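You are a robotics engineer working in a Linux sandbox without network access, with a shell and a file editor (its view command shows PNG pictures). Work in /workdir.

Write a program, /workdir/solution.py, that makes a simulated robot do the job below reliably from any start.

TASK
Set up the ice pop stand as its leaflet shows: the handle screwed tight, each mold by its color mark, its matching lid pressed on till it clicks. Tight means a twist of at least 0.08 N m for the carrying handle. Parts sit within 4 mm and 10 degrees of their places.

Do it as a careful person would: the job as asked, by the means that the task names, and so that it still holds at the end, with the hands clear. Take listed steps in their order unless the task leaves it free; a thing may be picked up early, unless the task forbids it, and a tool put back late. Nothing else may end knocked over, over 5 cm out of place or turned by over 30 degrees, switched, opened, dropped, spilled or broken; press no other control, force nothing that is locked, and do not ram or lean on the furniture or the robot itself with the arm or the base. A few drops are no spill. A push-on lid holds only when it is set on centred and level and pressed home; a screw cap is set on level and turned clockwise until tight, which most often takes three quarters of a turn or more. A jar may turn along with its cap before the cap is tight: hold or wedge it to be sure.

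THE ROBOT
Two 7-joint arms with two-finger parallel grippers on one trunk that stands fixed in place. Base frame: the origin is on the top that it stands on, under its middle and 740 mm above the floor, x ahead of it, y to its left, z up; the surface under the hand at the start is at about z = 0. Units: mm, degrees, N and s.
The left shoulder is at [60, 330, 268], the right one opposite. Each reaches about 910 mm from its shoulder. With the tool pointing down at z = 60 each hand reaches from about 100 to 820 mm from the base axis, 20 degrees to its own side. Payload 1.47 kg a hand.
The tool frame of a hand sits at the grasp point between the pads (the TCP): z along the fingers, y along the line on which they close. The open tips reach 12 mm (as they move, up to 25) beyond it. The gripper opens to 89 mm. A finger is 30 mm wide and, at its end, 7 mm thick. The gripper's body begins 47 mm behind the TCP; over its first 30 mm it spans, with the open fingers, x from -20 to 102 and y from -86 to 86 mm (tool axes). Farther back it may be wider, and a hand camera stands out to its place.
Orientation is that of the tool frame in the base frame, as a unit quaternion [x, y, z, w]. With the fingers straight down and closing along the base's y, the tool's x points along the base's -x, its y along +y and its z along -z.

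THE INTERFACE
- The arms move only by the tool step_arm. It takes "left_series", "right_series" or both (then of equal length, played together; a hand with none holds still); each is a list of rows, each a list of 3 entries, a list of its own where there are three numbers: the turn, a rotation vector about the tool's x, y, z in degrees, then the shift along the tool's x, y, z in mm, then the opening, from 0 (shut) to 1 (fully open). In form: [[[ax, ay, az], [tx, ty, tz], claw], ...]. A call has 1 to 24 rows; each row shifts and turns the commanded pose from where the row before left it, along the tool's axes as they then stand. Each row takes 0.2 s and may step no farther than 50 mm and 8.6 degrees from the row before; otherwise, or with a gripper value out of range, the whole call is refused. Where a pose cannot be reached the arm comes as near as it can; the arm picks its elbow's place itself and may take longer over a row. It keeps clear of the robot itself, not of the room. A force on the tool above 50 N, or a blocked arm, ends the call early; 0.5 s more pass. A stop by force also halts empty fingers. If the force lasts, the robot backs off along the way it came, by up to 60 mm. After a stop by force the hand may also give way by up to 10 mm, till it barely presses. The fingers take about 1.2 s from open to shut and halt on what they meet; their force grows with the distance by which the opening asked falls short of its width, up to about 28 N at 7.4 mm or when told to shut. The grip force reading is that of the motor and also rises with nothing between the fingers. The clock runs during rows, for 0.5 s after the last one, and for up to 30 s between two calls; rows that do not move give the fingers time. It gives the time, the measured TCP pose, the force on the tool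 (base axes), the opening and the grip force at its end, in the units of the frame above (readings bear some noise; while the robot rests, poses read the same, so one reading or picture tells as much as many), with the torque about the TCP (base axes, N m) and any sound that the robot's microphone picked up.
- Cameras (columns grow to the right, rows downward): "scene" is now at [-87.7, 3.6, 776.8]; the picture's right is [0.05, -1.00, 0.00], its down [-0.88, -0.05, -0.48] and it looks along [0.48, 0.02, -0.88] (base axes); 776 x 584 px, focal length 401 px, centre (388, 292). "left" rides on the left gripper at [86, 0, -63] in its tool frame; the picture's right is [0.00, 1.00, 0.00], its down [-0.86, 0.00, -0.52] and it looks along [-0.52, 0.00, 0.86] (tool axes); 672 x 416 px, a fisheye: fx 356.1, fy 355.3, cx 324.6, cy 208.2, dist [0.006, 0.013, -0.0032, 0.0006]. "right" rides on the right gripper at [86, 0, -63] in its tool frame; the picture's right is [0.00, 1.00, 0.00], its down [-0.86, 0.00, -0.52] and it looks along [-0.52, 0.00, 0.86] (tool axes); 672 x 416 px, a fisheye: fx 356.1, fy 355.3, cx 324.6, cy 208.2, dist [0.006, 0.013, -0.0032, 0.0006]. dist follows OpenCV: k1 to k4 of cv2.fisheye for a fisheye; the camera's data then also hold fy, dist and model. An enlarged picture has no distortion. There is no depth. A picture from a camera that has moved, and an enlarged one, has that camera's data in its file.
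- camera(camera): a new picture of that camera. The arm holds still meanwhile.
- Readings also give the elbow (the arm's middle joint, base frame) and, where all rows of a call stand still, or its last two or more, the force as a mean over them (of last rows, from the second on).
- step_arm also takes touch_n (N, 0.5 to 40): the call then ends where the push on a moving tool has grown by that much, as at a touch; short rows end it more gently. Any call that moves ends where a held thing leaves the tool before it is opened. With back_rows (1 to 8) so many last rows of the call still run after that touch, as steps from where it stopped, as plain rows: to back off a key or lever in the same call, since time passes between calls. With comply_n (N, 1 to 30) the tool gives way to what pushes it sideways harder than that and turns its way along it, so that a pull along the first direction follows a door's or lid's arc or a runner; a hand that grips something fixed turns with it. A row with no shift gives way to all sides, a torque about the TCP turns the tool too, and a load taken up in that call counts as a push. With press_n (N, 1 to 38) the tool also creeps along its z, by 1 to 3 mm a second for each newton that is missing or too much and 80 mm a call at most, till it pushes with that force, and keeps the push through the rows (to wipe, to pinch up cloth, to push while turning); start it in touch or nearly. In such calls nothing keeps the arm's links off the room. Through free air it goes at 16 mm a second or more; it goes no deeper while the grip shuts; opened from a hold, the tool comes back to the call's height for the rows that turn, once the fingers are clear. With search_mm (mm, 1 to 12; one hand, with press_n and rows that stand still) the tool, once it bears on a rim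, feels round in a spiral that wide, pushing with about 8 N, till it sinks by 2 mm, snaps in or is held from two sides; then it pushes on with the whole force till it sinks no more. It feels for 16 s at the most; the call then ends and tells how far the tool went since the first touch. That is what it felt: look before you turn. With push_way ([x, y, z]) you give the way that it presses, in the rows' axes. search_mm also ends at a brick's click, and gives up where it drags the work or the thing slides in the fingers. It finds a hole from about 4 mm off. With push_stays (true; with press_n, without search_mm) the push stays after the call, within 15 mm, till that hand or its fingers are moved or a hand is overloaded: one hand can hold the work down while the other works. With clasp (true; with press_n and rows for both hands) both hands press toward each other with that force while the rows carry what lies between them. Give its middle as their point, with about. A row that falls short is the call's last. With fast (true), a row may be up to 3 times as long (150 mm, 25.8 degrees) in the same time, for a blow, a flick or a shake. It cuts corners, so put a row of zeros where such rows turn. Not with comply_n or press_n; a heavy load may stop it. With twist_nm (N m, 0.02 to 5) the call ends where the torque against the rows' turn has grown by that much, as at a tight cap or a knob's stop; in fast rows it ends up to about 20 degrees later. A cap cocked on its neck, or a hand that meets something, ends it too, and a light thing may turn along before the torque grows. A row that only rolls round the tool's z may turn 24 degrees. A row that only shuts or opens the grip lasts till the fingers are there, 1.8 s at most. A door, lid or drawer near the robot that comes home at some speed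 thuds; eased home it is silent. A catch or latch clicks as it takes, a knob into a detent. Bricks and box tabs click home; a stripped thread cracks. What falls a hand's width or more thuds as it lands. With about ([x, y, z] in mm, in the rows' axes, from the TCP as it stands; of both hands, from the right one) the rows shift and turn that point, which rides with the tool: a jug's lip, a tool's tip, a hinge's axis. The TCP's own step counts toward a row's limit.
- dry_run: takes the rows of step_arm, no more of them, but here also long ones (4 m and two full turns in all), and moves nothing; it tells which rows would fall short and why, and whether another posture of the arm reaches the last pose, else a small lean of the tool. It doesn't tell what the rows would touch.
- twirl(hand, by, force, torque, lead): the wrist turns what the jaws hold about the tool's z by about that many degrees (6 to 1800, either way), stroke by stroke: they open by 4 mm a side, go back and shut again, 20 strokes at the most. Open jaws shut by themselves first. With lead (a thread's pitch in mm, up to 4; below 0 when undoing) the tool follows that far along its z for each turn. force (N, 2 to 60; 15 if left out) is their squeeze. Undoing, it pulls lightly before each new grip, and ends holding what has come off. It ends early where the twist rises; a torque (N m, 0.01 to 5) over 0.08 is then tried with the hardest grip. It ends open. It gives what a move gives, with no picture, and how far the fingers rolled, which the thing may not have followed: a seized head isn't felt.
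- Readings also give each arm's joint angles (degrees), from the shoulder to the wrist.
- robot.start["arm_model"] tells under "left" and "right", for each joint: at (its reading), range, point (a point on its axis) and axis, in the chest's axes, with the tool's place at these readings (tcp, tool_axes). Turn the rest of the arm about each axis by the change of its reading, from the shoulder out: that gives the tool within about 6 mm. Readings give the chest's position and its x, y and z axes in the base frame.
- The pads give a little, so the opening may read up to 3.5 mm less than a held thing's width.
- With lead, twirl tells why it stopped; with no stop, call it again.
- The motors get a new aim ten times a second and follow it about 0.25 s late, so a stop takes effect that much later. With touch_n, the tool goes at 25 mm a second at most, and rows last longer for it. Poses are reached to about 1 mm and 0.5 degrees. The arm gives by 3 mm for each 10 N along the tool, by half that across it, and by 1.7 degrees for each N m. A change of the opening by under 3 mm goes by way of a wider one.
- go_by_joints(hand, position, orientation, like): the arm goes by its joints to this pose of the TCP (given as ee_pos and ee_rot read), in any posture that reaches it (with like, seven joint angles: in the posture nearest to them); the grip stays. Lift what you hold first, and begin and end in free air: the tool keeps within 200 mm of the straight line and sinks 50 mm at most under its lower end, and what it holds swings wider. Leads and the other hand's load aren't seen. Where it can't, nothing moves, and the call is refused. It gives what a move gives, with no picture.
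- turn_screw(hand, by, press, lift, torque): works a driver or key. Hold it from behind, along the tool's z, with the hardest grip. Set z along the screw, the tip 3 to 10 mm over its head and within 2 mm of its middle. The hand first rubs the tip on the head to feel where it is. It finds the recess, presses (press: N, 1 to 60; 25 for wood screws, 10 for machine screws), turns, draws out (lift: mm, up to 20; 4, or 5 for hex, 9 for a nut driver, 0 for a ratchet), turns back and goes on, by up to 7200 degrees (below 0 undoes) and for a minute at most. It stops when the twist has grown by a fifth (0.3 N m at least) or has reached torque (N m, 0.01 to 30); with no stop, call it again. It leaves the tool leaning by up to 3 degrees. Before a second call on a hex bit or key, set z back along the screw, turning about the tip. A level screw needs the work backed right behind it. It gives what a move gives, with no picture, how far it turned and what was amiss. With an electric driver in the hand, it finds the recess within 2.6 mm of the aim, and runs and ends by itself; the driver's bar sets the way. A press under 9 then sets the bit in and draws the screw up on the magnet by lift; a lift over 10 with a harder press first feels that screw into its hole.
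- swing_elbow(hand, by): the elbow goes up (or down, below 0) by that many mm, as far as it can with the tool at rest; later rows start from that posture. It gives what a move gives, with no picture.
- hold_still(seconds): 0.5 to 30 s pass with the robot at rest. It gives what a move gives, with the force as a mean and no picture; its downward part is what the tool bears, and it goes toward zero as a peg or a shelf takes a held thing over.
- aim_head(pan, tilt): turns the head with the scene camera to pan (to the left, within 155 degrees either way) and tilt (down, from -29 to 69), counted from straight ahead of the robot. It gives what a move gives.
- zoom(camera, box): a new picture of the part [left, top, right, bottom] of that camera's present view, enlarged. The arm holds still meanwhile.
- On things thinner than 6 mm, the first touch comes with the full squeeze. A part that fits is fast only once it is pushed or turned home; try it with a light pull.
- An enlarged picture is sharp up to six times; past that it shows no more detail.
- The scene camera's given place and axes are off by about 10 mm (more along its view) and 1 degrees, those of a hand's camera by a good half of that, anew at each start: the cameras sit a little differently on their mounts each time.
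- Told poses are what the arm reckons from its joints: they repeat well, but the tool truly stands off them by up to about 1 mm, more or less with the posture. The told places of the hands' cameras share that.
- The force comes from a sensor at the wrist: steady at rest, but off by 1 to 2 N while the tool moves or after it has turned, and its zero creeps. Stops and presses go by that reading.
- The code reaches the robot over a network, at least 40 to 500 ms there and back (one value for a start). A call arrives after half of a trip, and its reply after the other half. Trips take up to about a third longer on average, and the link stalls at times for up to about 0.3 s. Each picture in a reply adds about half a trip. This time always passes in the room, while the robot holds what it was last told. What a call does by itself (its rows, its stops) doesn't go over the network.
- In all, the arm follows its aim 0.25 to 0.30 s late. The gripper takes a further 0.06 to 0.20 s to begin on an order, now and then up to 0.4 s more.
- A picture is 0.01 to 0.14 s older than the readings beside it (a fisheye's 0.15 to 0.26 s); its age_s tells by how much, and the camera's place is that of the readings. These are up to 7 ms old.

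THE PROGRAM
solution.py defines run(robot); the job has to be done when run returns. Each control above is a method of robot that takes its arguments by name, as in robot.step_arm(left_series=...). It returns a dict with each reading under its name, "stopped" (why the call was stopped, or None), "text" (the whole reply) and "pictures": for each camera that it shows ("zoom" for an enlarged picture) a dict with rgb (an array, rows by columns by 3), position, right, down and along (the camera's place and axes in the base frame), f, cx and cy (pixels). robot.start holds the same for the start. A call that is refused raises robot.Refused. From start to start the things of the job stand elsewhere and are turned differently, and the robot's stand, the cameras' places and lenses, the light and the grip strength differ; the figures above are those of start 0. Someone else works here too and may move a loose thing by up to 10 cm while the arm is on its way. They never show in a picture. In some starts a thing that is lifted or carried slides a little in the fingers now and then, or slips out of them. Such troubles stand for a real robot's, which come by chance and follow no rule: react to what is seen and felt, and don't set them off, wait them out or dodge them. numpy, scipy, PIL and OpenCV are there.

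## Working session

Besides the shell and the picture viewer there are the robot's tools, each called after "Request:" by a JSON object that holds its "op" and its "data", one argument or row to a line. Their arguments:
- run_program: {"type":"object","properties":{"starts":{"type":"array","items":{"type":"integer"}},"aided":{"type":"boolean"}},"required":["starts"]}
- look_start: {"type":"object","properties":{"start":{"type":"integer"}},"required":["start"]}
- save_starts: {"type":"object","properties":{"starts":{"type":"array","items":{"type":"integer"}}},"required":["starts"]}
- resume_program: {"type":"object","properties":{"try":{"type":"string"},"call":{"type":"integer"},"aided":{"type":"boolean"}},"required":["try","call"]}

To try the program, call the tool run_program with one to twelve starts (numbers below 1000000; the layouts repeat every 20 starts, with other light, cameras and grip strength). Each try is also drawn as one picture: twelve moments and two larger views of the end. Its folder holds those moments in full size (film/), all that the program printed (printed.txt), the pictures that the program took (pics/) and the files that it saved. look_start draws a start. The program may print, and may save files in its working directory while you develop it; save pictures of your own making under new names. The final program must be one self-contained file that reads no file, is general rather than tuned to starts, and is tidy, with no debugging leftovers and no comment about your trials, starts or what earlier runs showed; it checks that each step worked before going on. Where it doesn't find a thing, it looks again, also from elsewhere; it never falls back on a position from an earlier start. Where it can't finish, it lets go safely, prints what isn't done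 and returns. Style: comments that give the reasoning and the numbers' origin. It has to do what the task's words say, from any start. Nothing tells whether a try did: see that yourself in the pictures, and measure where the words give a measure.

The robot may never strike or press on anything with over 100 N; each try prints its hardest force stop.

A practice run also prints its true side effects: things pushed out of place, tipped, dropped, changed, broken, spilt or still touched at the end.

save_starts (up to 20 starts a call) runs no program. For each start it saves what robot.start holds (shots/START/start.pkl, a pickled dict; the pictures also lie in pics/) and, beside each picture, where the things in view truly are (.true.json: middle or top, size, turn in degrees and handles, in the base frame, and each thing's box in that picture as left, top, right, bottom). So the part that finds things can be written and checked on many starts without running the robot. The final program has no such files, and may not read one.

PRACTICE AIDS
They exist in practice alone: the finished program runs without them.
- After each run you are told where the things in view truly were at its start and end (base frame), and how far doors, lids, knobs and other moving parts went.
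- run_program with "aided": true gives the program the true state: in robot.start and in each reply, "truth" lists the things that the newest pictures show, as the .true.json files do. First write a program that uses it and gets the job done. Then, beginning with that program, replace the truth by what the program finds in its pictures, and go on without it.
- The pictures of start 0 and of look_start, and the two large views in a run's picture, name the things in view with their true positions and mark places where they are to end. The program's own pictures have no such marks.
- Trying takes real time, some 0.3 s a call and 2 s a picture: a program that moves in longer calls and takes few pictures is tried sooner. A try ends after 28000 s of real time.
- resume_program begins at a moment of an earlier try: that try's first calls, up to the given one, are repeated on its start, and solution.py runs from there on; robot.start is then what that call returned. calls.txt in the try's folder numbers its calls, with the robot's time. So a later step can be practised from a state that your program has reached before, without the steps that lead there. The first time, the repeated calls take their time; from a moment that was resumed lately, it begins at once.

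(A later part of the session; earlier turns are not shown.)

View /workdir/pics/a.png

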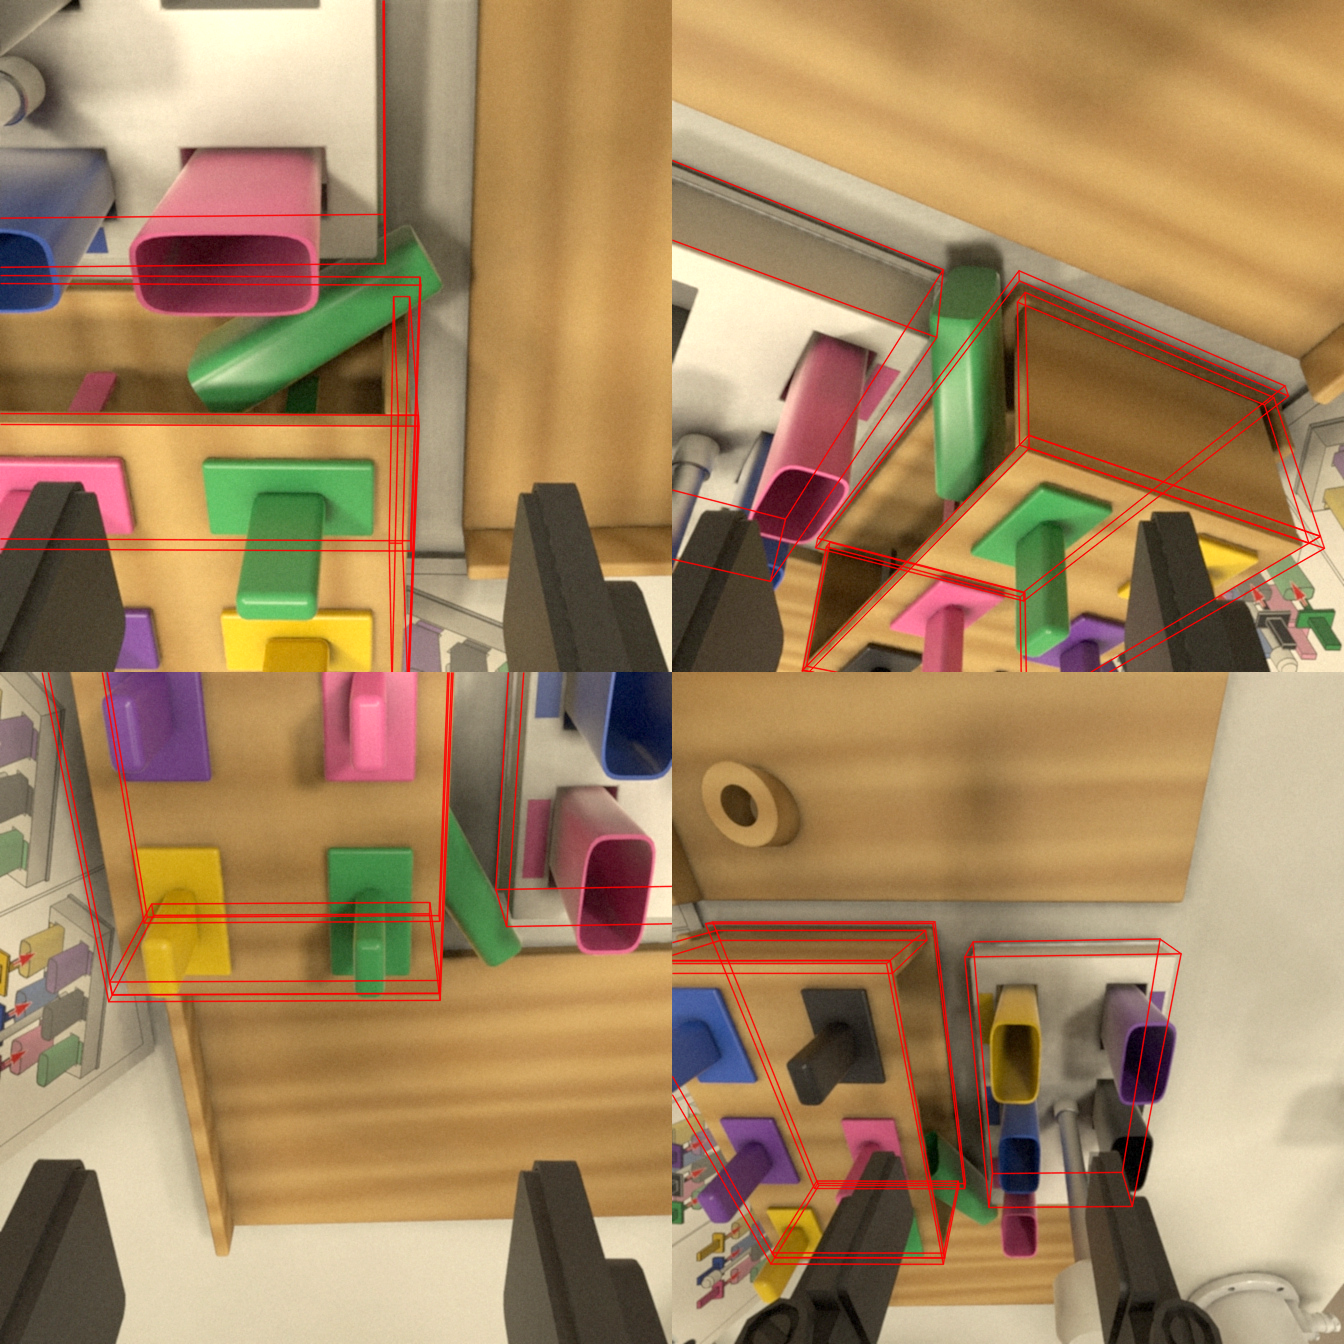

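```bash
cd /workdir && wc -l src/*.py && cat src/10_geometry.py src/20_shapes.py
```

```text
  150 src/10_geometry.py
   84 src/20_shapes.py
  312 src/30_vision.py
  156 src/40_arm.py
  200 src/50_rig.py
  399 src/60_survey.py
  177 src/70_plan.py
  318 src/80_job.py
 1796 total
import contextlib
import itertools
import re

import cv2
import numpy as np
from scipy.optimize import least_squares, linear_sum_assignment
from scipy.spatial.distance import cdist
from scipy.spatial.transform import Rotation

# ---------------------------------------------------------------------------
# Poses: 4 x 4 matrices; mm and degrees throughout
# ---------------------------------------------------------------------------


def shift(x=0.0, y=0.0, z=0.0):
    pose = np.eye(4)
    pose[:3, 3] = x, y, z
    return pose


def turn(x=0.0, y=0.0, z=0.0):
    """A turn by the rotation vector (x, y, z)."""
    pose = np.eye(4)
    pose[:3, :3] = cv2.Rodrigues(np.radians([x, y, z]))[0]
    return pose


def inverse(pose):
    return np.linalg.inv(pose)


def carry(pose, points):
    """Points given in a pose's own frame, in the frame that the pose is given in."""
    return np.asarray(points, float) @ pose[:3, :3].T + pose[:3, 3]


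def rotation_vector(matrix):
    return Rotation.from_matrix(matrix[:3, :3]).as_rotvec(degrees=True)


def nudge(pose, change, pivot=None):
    """The pose shifted by change[:3] and turned by change[3:] about a pivot, in the outer axes."""
    pivot = pose[:3, 3] if pivot is None else pivot
    return shift(*(pivot + change[:3])) @ turn(*change[3:]) @ shift(*-pivot) @ pose


def level_with(pose, other):
    """The pose moved straight up or down to the other's height."""
    return shift(z=other[2, 3] - pose[2, 3]) @ pose


def heading(pose):
    """How far a pose is turned about the vertical, read off its y axis."""
    return np.degrees(np.arctan2(-pose[0, 1], pose[1, 1]))


def angle_between(a, b):
    return np.degrees(np.arctan2(np.linalg.norm(np.cross(a, b)), np.dot(a, b)))


def distance(a, b):
    return np.linalg.norm(a[:3, 3] - b[:3, 3])


def misturn(a, b):
    return np.degrees(np.arccos(np.clip((np.sum(a[:3, :3] * b[:3, :3]) - 1) / 2, -1, 1)))


def pointing_down(yaw=0.0, lean=0.0):
    """The tool from above. At yaw 0 its camera is on the -x side; it leans toward the camera."""
    return turn(z=yaw) @ turn(y=180.0 - lean)


def glide(start, goal, shares, extra_roll=0.0):
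    """Poses at these shares of the way: z swings the short way while the tool rolls about it."""
    swing = np.cross(start[:3, 2], goal[:3, 2])
    swing *= angle_between(start[:3, 2], goal[:3, 2]) / (np.linalg.norm(swing) + 1e-12)
    roll = heading(inverse(turn(*swing) @ start) @ goal) + extra_roll
    poses = np.array([turn(*(s * swing)) @ start @ turn(z=s * roll) for s in shares])
    poses[:, :3, 3] = start[:3, 3] + np.outer(shares, goal[:3, 3] - start[:3, 3])
    return poses


def stepped(start, corners, stride, twist=8.0):
    """Poses from the start through the corners, at most stride mm and twist degrees apart."""
    poses = []
    for corner in corners:
        size = max(distance(start, corner) / stride, misturn(start, corner) / twist)
        count = max(1, int(np.ceil(size)))
        poses.extend(glide(start, corner, np.arange(1, count + 1) / count))
        start = corner
    return poses


def grid(step, x=0.0, y=0.0, z=0.0):
    """All shifts, in steps, of up to x, y and z either way."""
    return np.array(list(itertools.product(*[np.arange(-(r // step), r // step + 1) * step for r in (x, y, z)])))


# A box is the matrix that takes the cube from -1 to 1 onto it, so pose @ box moves it.

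def box(x, y, z):
    """The box between these limits."""
    limits = np.array([x, y, z], float)
    return shift(*limits.mean(1)) @ np.diag([*np.ptp(limits, axis=1) / 2, 1.0])


def beam(a, b, half_width):
    """A square beam from point a to point b that reaches on past both by most of its half width."""
    length = np.linalg.norm(b - a)
    lean = np.cross((0, 0, 1), b - a)
    lean *= angle_between((0, 0, 1), b - a) / (np.linalg.norm(lean) + 1e-12)
    across = -half_width, half_width
    return shift(*a) @ turn(*lean) @ box(across, across, (-0.8 * half_width, length + 0.8 * half_width))


def lowest(boxes):
    return (boxes[..., 2, 3] - np.abs(boxes[..., 2, :3]).sum(-1)).min()


def gap(some, others, enough=40.0):
    """The least room between two sets of boxes, by separating axes; below 0 where they overlap."""
    some, others = np.reshape(some, (-1, 4, 4)), np.reshape(others, (-1, 4, 4))
    apart = others[None, :, :3, 3] - some[:, None, :3, 3]
    extent = np.abs(some[:, None, :3, :3]).sum(3) + np.abs(others[None, :, :3, :3]).sum(3)
    i, j = np.nonzero((np.abs(apart) - extent).max(2) < enough)
    if not len(i):
        return enough
    a, b = some[i, :3, :3].transpose(0, 2, 1), others[j, :3, :3].transpose(0, 2, 1)
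    axes = np.concatenate([a, b, np.cross(a[:, :, None], b[:, None]).reshape(-1, 9, 3)], 1)
    length = np.linalg.norm(axes, axis=2)
    room = (np.abs(np.einsum("pak,pk->pa", axes, apart[i, j]))
            - np.abs(axes @ np.concatenate([a, b], 1).transpose(0, 2, 1)).sum(2))
    return min(enough, np.where(length > 1e-3, room / (length + 1e-9), -np.inf).max(1).min())


def blocked(eye, points, boxes):
    """Which points a box hides from the eye. A box that a point merely rests on does not count."""
    if not len(boxes) or not len(points):
        return np.zeros(len(points), bool)
    into = inverse(np.asarray(boxes))
    origin = (into[:, :3, :3] @ eye + into[:, :3, 3])[:, None]
    way = (points - eye) @ into[:, :3, :3].transpose(0, 2, 1) + 1e-12
    low, high = (-1 - origin) / way, (1 - origin) / way
    enter, leave = np.minimum(low, high).max(2), np.maximum(low, high).min(2)
    end = 1 - 4.0 / np.linalg.norm(points - eye, axis=1)
    return ((enter < leave) & (enter > 0) & (enter < end)).any(0)


# ---------------------------------------------------------------------------
# The parts, measured in close-up pictures. Each has z up as it is fitted, y along its width
# and x across it.
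# ---------------------------------------------------------------------------

LEAFLET_ORDER = ("yellow", "blue", "pink", "purple", "black", "green")

STAND_TOP = 37.0        # the stand's frame is in the middle of its top face
SLOT_DEPTH = 29.5
STUD_HEIGHT = 12.0
SEATS = [(row, column) for row in (1, -1) for column in (-1, 0, 1)]
SEAT_PITCH = 66.0
SLOT_ROW = 32.0
MARK_ROW = 50.5
MOLD_LENGTH = 85.0      # a mold's frame is in the middle of its rim
STICK_LENGTH = 62.0     # a lid's frame is under its plate
PLUG_LENGTH = 6.0
TAB_TOP = 44.0
HANDLE_LENGTH = 143.0   # the handle's frame is in the mouth of its socket
BOARD_TOP = 10.0
RACK_TOP = 80.0
RACK_PLACES = [(row * 34.0, column * 76.0) for row in (1, -1) for column in (-1, 0, 1)]


def piece(power, *levels):
    """Points of a convex piece through superellipses, each (z, size in x, size in y).

    The power is 2 for a round piece; the higher it is, the sharper are the corners.
    """
    angles = np.radians(np.arange(0, 360, 11.25))
    ring = np.stack([np.cos(angles), np.sin(angles)], 1).round(9)
    ring = np.sign(ring) * np.abs(ring) ** (2 / power)
    return np.concatenate([np.c_[ring * (x / 2, y / 2), np.full(len(ring), z)] for z, x, y in levels])


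# What the cameras look for: lists of convex pieces. Of the stand, these are its colour marks.
SHAPES = {
    "stand": [piece(200, (0, 9, 34)) + (row * MARK_ROW, column * SEAT_PITCH, 0) for row, column in SEATS],
    "mold": [piece(5, (0, 23.6, 45.6), (-83, 19.6, 37.6), (-MOLD_LENGTH, 16.5, 34.5))],
    "lid": [piece(30, (0, 28, 50), (1.3, 30, 52), (2.7, 30, 52), (4, 28, 50)),
            piece(8, (4, 10, 22), (42, 10, 22), (43.4, 8.8, 20.8), (TAB_TOP, 6, 18)),
            piece(200, (0, 17.5, 35), (-4, 17.5, 35), (-PLUG_LENGTH, 13.5, 31)),
            piece(200, (-PLUG_LENGTH, 3, 11), (-59, 3, 11), (-STICK_LENGTH, 1.5, 6))],
    "handle": [piece(2, (0, 16, 16), (13, 16, 16), (14, 14, 14)),
               piece(2, (14, 12, 12), (117, 12, 12)),
               piece(2, (117, 24, 24), (121, 32, 32), (138, 32, 32), (HANDLE_LENGTH, 24, 24))],
}
SLOTS = [piece(200, (0, 24, 44)) + (row * SLOT_ROW, column * SEAT_PITCH, 0) for row, column in SEATS]

# What the hands keep clear of: boxes. Four of them make an octagon round the handle's knob.
SOLIDS = {
    "stand": np.array([box((-60, 60), (-105, 105), (-STAND_TOP, 0))]),
    "mold": np.array([box((-12, 12), (-23, 23), (-42, 0)), box((-11, 11), (-21, 21), (-MOLD_LENGTH, -42))]),
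    "lid": np.array([box((-15, 15), (-26, 26), (0, 4)), box((-5, 5), (-11, 11), (4, TAB_TOP)),
                     box((-9, 9), (-18, 18), (-PLUG_LENGTH, 0)), box((-2, 2), (-6, 6), (-STICK_LENGTH, 0))]),
    "handle": np.array([box((-7, 7), (-7, 7), (0, 117))]
                       + [turn(z=a) @ box((-16, 16), (-6.7, 6.7), (117, HANDLE_LENGTH)) for a in range(0, 180, 45)]),
}
MIDDLES = {"stand": 0.0, "mold": -MOLD_LENGTH / 2, "lid": 4.0, "handle": 85.0}   # along z, as seen

CLUTTER = box((-200, 900), (-900, 900), (-40, 33))  # the table, and the boards with their rails
# The robot's fixed parts: foot, plate and pole under its head, and the arms' columns as octagons.
TRUNK = [box((-52, 52), (-52, 52), (0, 60)), box((-100, 78), (-30, 30), (55, 112)), box((-60, 28), (-22, 22), (100, 800))]
TRUNK += [shift(60, y) @ turn(z=a) @ box((-65, 65), (-27, 27), (0, 400)) for y in (330, -330) for a in range(0, 180, 45)]
# In the frame of the rack's six places. The leaflet leans back from right behind the rack.
RACK = box((-65, 75), (-115, 115), (-RACK_TOP, 0))
LEAFLET = shift(75, 0, -RACK_TOP) @ turn(y=26) @ box((0, 100), (-280, 280), (0, 310))


class Part:
    """A part: where it is, and whether it is fitted."""

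    def __init__(self, kind, colour):
        self.kind, self.colour = kind, colour
        self.name = f"{colour} {kind}" if colour in LEAFLET_ORDER else kind
        self.shape, self.solid = SHAPES[kind], SOLIDS[kind]
        self.pose = None        # None while it is lost
        self.home = None        # where it was last picked up
        self.fitted = False

    def middle(self, pose=None):
        return carry(self.pose if pose is None else pose, (0, 0, MIDDLES[self.kind]))
```

```bash
cd /workdir && cat src/40_arm.py src/50_rig.py
```

```text
# ---------------------------------------------------------------------------
# The robot: its arms' joints and bodies, its moves and its cameras
# ---------------------------------------------------------------------------

FULLY_OPEN = 88.7
PAD_MIDDLE = 8.0        # along the tool's z
CAMERA_IN_TOOL = np.array([86.0, 0.0, -63.0])
CAMERA_PITCH = 31.2     # between the tool's z and the camera's view


class Trouble(Exception):
    """A step did not work out."""


def fingertip(opening):
    """How far the tips reach beyond the TCP: 26 mm at most, as the fingers swing on 55 mm links."""
    return 26 - 55 + np.sqrt(55 ** 2 - (opening / 2 - 9.5) ** 2)


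def hand_boxes(opening):
    """The hand in the tool's frame, as measured in pictures from the other hand; pads first."""
    half, tip = opening / 2, fingertip(opening)
    finger = [box((-16, 16), (half, half + 7), (tip - 40, tip)),
              box((-8, 8), (half, half + 13), (tip - 50, tip - 9)),
              shift(0, half + 15, tip - 43) @ turn(x=-40) @ box((-7, 7), (0, 44), (-20, 0)),
              box((-7, 7), (0, min(half + 50, 86)), (-85, -47))]
    body = [box((-20, 28), (-51, 51), (-80, -47)), box((-28, 32), (-51, 51), (-112, -80)),
            box((-37, 37), (-51, 51), (-150, -112)),
            box((-56, -34), (-17, 17), (-118, -81)),    # plug housing
            box((70, 108), (-16, 16), (-99, -60)),      # camera
            box((30, 95), (-16, 16), (-127, -92)),      # its bracket
            box((-42, 42), (-42, 42), (-290, -150))]    # last link of the arm
    return np.array([turn(z=side) @ part for part in finger for side in (0, 180)] + body)


def viewpoint(point, yaw, slant, away):
    """The tool pose whose camera looks at a point from so far away, slanting from the vertical."""
    pose = pointing_down(yaw, slant - CAMERA_PITCH)
    sight = turn(y=-CAMERA_PITCH)[:3, 2]
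    return shift(*point) @ pose @ shift(*-(CAMERA_IN_TOOL + away * sight))


class Camera:
    """A camera with what has been learned of it: its white and its mount's error."""

    def __init__(self, robot, name, picture, mount):
        self.robot, self.name = robot, name
        self.white, self.error = white_of(picture["rgb"]), np.zeros(6)
        self.first, self.first_mount = View(picture, mount[:3, :3], self.white, self.error), mount

    def take(self, mount, hands, points=None):
        """A view; given points, it is enlarged to the part of the picture that holds them."""
        if points is None:
            picture = self.robot.camera(camera=self.name)["pictures"][self.name]
        else:
            self.first.correct(self.error)
            uv = self.first.project(carry(self.first_mount @ inverse(mount), points))
            size = np.array(self.first.image.shape[1::-1])
            low = np.clip(uv.min(0) - 8, 0, size - 80)
            high = np.clip(uv.max(0) + 8, low + 70, size - 1)
            reply = self.robot.zoom(camera=self.name, box=[int(v) for v in (*low, *high)])
            picture = reply["pictures"]["zoom"]
        return View(picture, mount[:3, :3], self.white, self.error, hands)


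class Arm:
    """One arm: its readings, what it holds, and a model of its joints."""

    def __init__(self, start, side):
        self.side, self.sign = side, 1 if side == "left" else -1
        self.load = None            # the part that it holds,
        self.hold = None            # that part's pose in the tool's frame,
        self.held_width = None      # and the opening that it is held with
        self.read(start)
        self.opening = self.width   # as last asked for
        model = start["arm_model"][side]
        chest = shift(*start["chest position"])
        chest[:3, :3] = np.transpose(start["chest axes"])
        self.zero, self.range = np.array(model["at"]), np.array(model["range"])
        self.range[3, 1] -= 3       # before the elbow's own stop, the forearm meets the upper arm
        self.points = carry(chest, model["point"])
        self.axes = model["axis"] @ chest[:3, :3].T
        self.axes /= np.linalg.norm(self.axes, axis=1)[:, None]
        self.tool = chest @ shift(*model["tcp"]) @ turn(*rotation_vector(np.transpose(model["tool_axes"])))
        self.twists = np.zeros((7, 4, 4))
        self.twists[:, :3, :3] = np.cross(np.eye(3), self.axes[:, None])
        self.twists[:, :3, 3] = np.cross(self.points, self.axes)
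        # At rest the hand is out at its side, clear of the other arm and of the head's view.
        self.rest = shift(400, 420 * self.sign, 320) @ pointing_down(135 * self.sign)
        self.rest_joints = self.solve(self.rest, np.array([-15.0, -25, 0, 125, 0, 80, -60]))

    def read(self, reply):
        self.pose = shift(*reply[f"{self.side}_ee_pos"])
        self.pose[:3, :3] = Rotation.from_quat(reply[f"{self.side}_ee_rot"]).as_matrix()
        self.joints = np.array(reply[f"{self.side}_joint angles"])
        self.width = reply[f"{self.side}_grip_width"]
        self.force = np.array(reply[f"{self.side}_wrist_force"])
        if self.load:
            self.load.pose = self.pose @ self.hold

    def forward(self, joints):
        """The tool's pose, and a point on each joint's axis and that axis."""
        angles = np.radians(joints - self.zero)[:, None, None]
        turns = np.eye(4) + np.sin(angles) * self.twists + (1 - np.cos(angles)) * self.twists @ self.twists
        chain = np.array(list(itertools.accumulate(turns, np.matmul)))
        points = np.einsum("jik,jk->ji", chain[:, :3, :3], self.points) + chain[:, :3, 3]
        return chain[-1] @ self.tool, points, np.einsum("jik,jk->ji", chain[:, :3, :3], self.axes)

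    def solve(self, goal, joints):
        """Joint angles for a pose by least steps from the given ones, as the robot takes them."""
        for _ in range(40):
            tool, points, axes = self.forward(joints)
            turning = cv2.Rodrigues(goal[:3, :3] @ tool[:3, :3].T)[0].ravel()
            miss = np.append((goal[:3, 3] - tool[:3, 3]) / 300, turning)    # 300 mm weigh as a radian
            if np.abs(miss).max() < 2e-3:
                return joints
            slopes = np.vstack([np.cross(axes, tool[:3, 3] - points).T / 300, axes.T])
            step = slopes.T @ np.linalg.solve(slopes @ slopes.T + 1e-3 * np.eye(6), miss)
            joints = joints + np.degrees(step) * min(1, 0.3 / np.abs(step).max())
        return None

    def follow(self, poses, joints, spare):
        """The joint angles along a path; None if one jumps or runs to within spare of its limit."""
        track = []
        for pose in poses:
            after = self.solve(pose, joints)
            if after is None or np.abs(after - joints).max() > 25:
                return None
            room = [np.minimum(q - self.range[:, 0], self.range[:, 1] - q) for q in (joints, after)]
            if ((room[1] < spare) & (room[1] < room[0] - 0.3)).any():
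                return None
            track.append(after)
            joints = after
        return track

    def can_go(self, corners):
        """Whether the arm, as it stands, can go on from corner to corner."""
        return bool(self.follow(stepped(self.pose, corners, 8), self.joints, spare=2.0))

    def links(self, joints):
        """Boxes round the upper arm, the forearm and the wrist."""
        tool, points, _ = self.forward(joints)
        shoulder, elbow, wrist = points[[1, 3, 5]]
        return [beam(shoulder, elbow, 65), beam(elbow, wrist, 60), beam(wrist, carry(tool, (0, 0, -247)), 50)]

    def bones(self, joints):
        """Points along the arm's middle line, from its foot to the back of its hand."""
        tool, points, _ = self.forward(joints)
        knots = np.array([points[1] * (1, 1, 0), *points[[1, 3, 5]], *carry(tool, ((0, 0, -247), (0, 0, -180)))])
        return np.linspace(knots[:-1], knots[1:], 8).reshape(-1, 3)

    def hand(self):
        """Boxes round the hand as it stands."""
        return list(self.pose @ hand_boxes(self.width))


SPARE_JOINTS = np.array([12, 12, 12, 8, 12, 12, 16])    # degrees that plans leave for corrections
ARMS_APART = 178.0      # the robot holds an arm back at 155 to 190 mm from the other's middle line


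class Rig:
    """Both arms and the three cameras, with moves that keep clear of all that is known."""

    def __init__(self, robot):
        self.robot = robot
        self.arms = [Arm(robot.start, side) for side in ("left", "right")]
        self.cameras = {arm.side: Camera(robot, arm.side, robot.start["pictures"][arm.side], arm.pose)
                        for arm in self.arms}
        self.parts, self.fixtures = [], []
        self.clicks = 0     # how many the microphone has picked up
        self.call("aim_head", pan=0.0, tilt=62.0)   # the middle of the work is then mid-picture
        self.cameras["scene"] = Camera(robot, "scene", robot.camera(camera="scene")["pictures"]["scene"], np.eye(4))

    def other(self, arm):
        return self.arms[arm is self.arms[0]]

    def call(self, control, **arguments):
        try:
            reply = getattr(self.robot, control)(**arguments)
        except self.robot.Refused as refusal:
            raise Trouble(f"{control} was refused: {refusal}") from None
        for arm in self.arms:
            arm.read(reply)
        self.clicks += bool(re.search("heard:.*(snap|click)", reply["text"]))
        return reply

    def look(self, arm=None, points=None):
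        """A view from a hand's camera or, without an arm, from the head."""
        hands = [part for each in self.arms for part in each.hand()]
        if arm is None:
            links = [part for each in self.arms for part in each.links(each.joints)]
            return self.cameras["scene"].take(np.eye(4), hands + links, points)
        return self.cameras[arm.side].take(arm.pose, arm.hand()[:6] + self.other(arm).hand(), points)

    # -- Keeping clear

    def things(self, but=()):
        """Boxes round the known things."""
        return self.fixtures + [solid for part in self.parts if part.pose is not None and part not in but
                                for solid in part.pose @ part.solid]

    def hand_room(self, poses, opening, but=(), load=None, floor=None):
        """The least gap between a hand at these poses, with its load's boxes, and the things.

        Given a floor, the fingers may reach down to it; else they too stay above the clutter.
        """
        hand = np.array(poses)[:, None] @ hand_boxes(opening)
        things = self.things(but) + TRUNK
        room = min(gap(hand, things), gap(hand if floor is None else hand[:, 4:], CLUTTER))
        if floor is not None and lowest(hand) < floor:
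            return -1.0
        if load is not None:
            room = min(room, gap(np.array(poses)[:, None] @ load, things))
        return room

    def arm_room(self, arm, poses, track, other_pose=None, other_joints=None):
        """The least gap between an arm along a path and the other arm, or its links and the things."""
        other = self.other(arm)
        if other_pose is None:
            other_pose, other_joints = other.pose, other.joints
        links = np.array([arm.links(joints) for joints in track])
        hand = np.array(poses)[:, None] @ hand_boxes(arm.width)
        other_hand = list(other_pose @ hand_boxes(other.width))
        # The joint model is good to 6 mm, and the robot's elbow strays some more from its guess.
        return min(gap(links, other_hand + self.things([arm.load])) - 15, gap(hand, other.links(other_joints)) - 15,
                   gap(hand, other_hand), self.elbow_room(arm, track, other_joints))

    def elbow_room(self, arm, track, other_joints):
        """How far an arm stays from where the robot would hold it back from the other one."""
        bones = np.concatenate([arm.bones(joints) for joints in track])
        return cdist(bones, self.other(arm).bones(other_joints)).min() - ARMS_APART

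    def reach(self, arm, poses):
        """The joint angles along these poses when the arm comes to them from its rest, with the
        other one at its own; or None."""
        for extra_roll in (0, 360, -360):
            track = arm.follow(self.leg(arm.rest, poses[0], extra_roll), arm.rest_joints, spare=SPARE_JOINTS)
            track = track and arm.follow(poses, track[-1], spare=SPARE_JOINTS)
            if track and self.elbow_room(arm, track, self.other(arm).rest_joints) > 3:
                return track
        return None

    @staticmethod
    def leg(start, goal, extra_roll):
        """A straight way in rows of at most 40 mm and 8 degrees."""
        fine = glide(start, goal, (0.05,), extra_roll)[0]
        count = max(1, int(np.ceil(20 * max(distance(start, fine) / 40, misturn(start, fine) / 8))))
        return list(glide(start, goal, np.arange(1, count + 1) / count, extra_roll))

    def route(self, arm, goal, onward=()):
        """Poses that take a hand to a goal in free air: straight, or else up, across and down.
        The arm arrives in a posture from which it can go onward."""
        load = arm.hold @ arm.load.solid if arm.load else None

        def room(poses):
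            return self.hand_room(poses, max(arm.width, arm.opening), [arm.load], load)

        def raised(pose, height):
            return shift(z=max(0.0, height - pose[2, 3])) @ pose

        wanted = min(18.0, room([arm.pose]) - 1, room([goal]) - 1)
        aside = np.array([340.0, 240 * arm.sign, 340])
        best = -np.inf, None
        for height, turn_aside in ((0, None), (220, None), (280, None), (350, None), (300, 0), (300, 1)):
            first, last = raised(arm.pose, height), raised(goal, height)
            for extra_roll in (0, 360, -360):
                if turn_aside is None:
                    across = self.leg(first, last, extra_roll)
                else:   # All turning is done before or after a stop out at the arm's own side.
                    via = (first, last)[turn_aside].copy()
                    via[:3, 3] = aside
                    across = (self.leg(first, via, extra_roll * turn_aside)
                              + self.leg(via, last, extra_roll * (1 - turn_aside)))
                poses = (stepped(arm.pose, [first], 30) if distance(arm.pose, first) else []) + across
                poses += stepped(last, [goal], 30) if distance(last, goal) else []
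                track = arm.follow(poses, arm.joints, spare=5.0)
                if track and arm.follow([goal, *stepped(goal, onward, 20)], track[-1], spare=5.0):
                    spare = min(room(stepped(arm.pose, poses, 15, 5)) - wanted, self.arm_room(arm, poses, track) - 3)
                    if spare >= 0:
                        return poses
                    best = max(best, (spare, poses), key=lambda item: item[0])
                    break
        if best[0] < min(0.0, 5 - wanted):
            raise Trouble(f"the {arm.side} arm has no clear way")
        return best[1]

    # -- Moving

    def play(self, arm, poses, **options):
        """Play poses as rows, and a still one so that a picture finds the arm at rest.

        Gives the last reply; only a touch that was asked for may end the rows early.
        """
        poses = list(poses) + ([] if options else [poses[-1]])
        for begin in range(0, len(poses), 24):
            rows, before = [], arm.pose
            for pose in poses[begin:begin + 24]:
                step = inverse(before) @ pose
                turning = rotation_vector(step)
                turning *= min(1.0, 8.55 / (np.linalg.norm(turning) + 1e-9))
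                rows.append([turning.tolist(), step[:3, 3].tolist(), min(1.0, arm.opening / FULLY_OPEN)])
                before = before @ shift(*step[:3, 3]) @ turn(*turning)
            reply = self.call("step_arm", **{f"{arm.side}_series": rows}, **options)
            self.check_load(arm)
            if options and reply["stopped"]:
                break
            if not options and (distance(arm.pose, before) > 6 or misturn(arm.pose, before) > 4):
                raise Trouble(f"the {arm.side} arm fell short: {reply['stopped']}")
        return reply

    def check_load(self, arm):
        """Fingers that have shut further get time to shut fully, which shows that they are empty."""
        if arm.load and arm.width < max(1.5, arm.held_width - 2):
            self.call("hold_still", seconds=1.0)
            arm.held_width = arm.width
            if arm.width < 1.5:
                part, arm.load = arm.load, None
                part.pose = None
                raise Trouble(f"the {part.name} slipped out of the {arm.side} hand")

    def move(self, arm, *corners):
        """Straight from corner to corner."""
        self.play(arm, stepped(arm.pose, corners, 20))

    def feel(self, arm, *corners, force=6.0, stride=5.0):
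        """The same, slowly, till a touch; gives how far from the last corner that ended."""
        self.play(arm, stepped(arm.pose, corners, stride), touch_n=force)
        return distance(arm.pose, corners[-1])

    def ease(self, arm, *corners):
        """Slowly through a tight place where nothing should touch."""
        if self.feel(arm, *corners) > 4:
            raise Trouble(f"something is in the way of the {arm.side} hand")

    def travel(self, arm, goal, *onward):
        """Through free air; by way of the rest if the joints have wandered too far for that."""
        try:
            poses = self.route(arm, goal, onward)
        except Trouble:
            self.retire(arm, always=True)
            poses = self.route(arm, goal, onward)
        self.play(arm, poses)

    def grip(self, arm, opening):
        arm.opening = opening
        self.call("step_arm", **{f"{arm.side}_series": [[[0, 0, 0], [0, 0, 0], min(1.0, opening / FULLY_OPEN)]]})

    def retire(self, arm, always=False):
        """Take an arm to its rest, and its elbow back up if it has wandered."""
        if distance(arm.pose, arm.rest) > 10:
            self.play(arm, self.route(arm, arm.rest))
        if np.abs(arm.joints - arm.rest_joints).max() > (3 if always else 12):
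            self.call("go_by_joints", hand=arm.side, position=arm.rest[:3, 3].tolist(), like=arm.rest_joints.tolist(),
                      orientation=Rotation.from_matrix(arm.rest[:3, :3]).as_quat().tolist())
```

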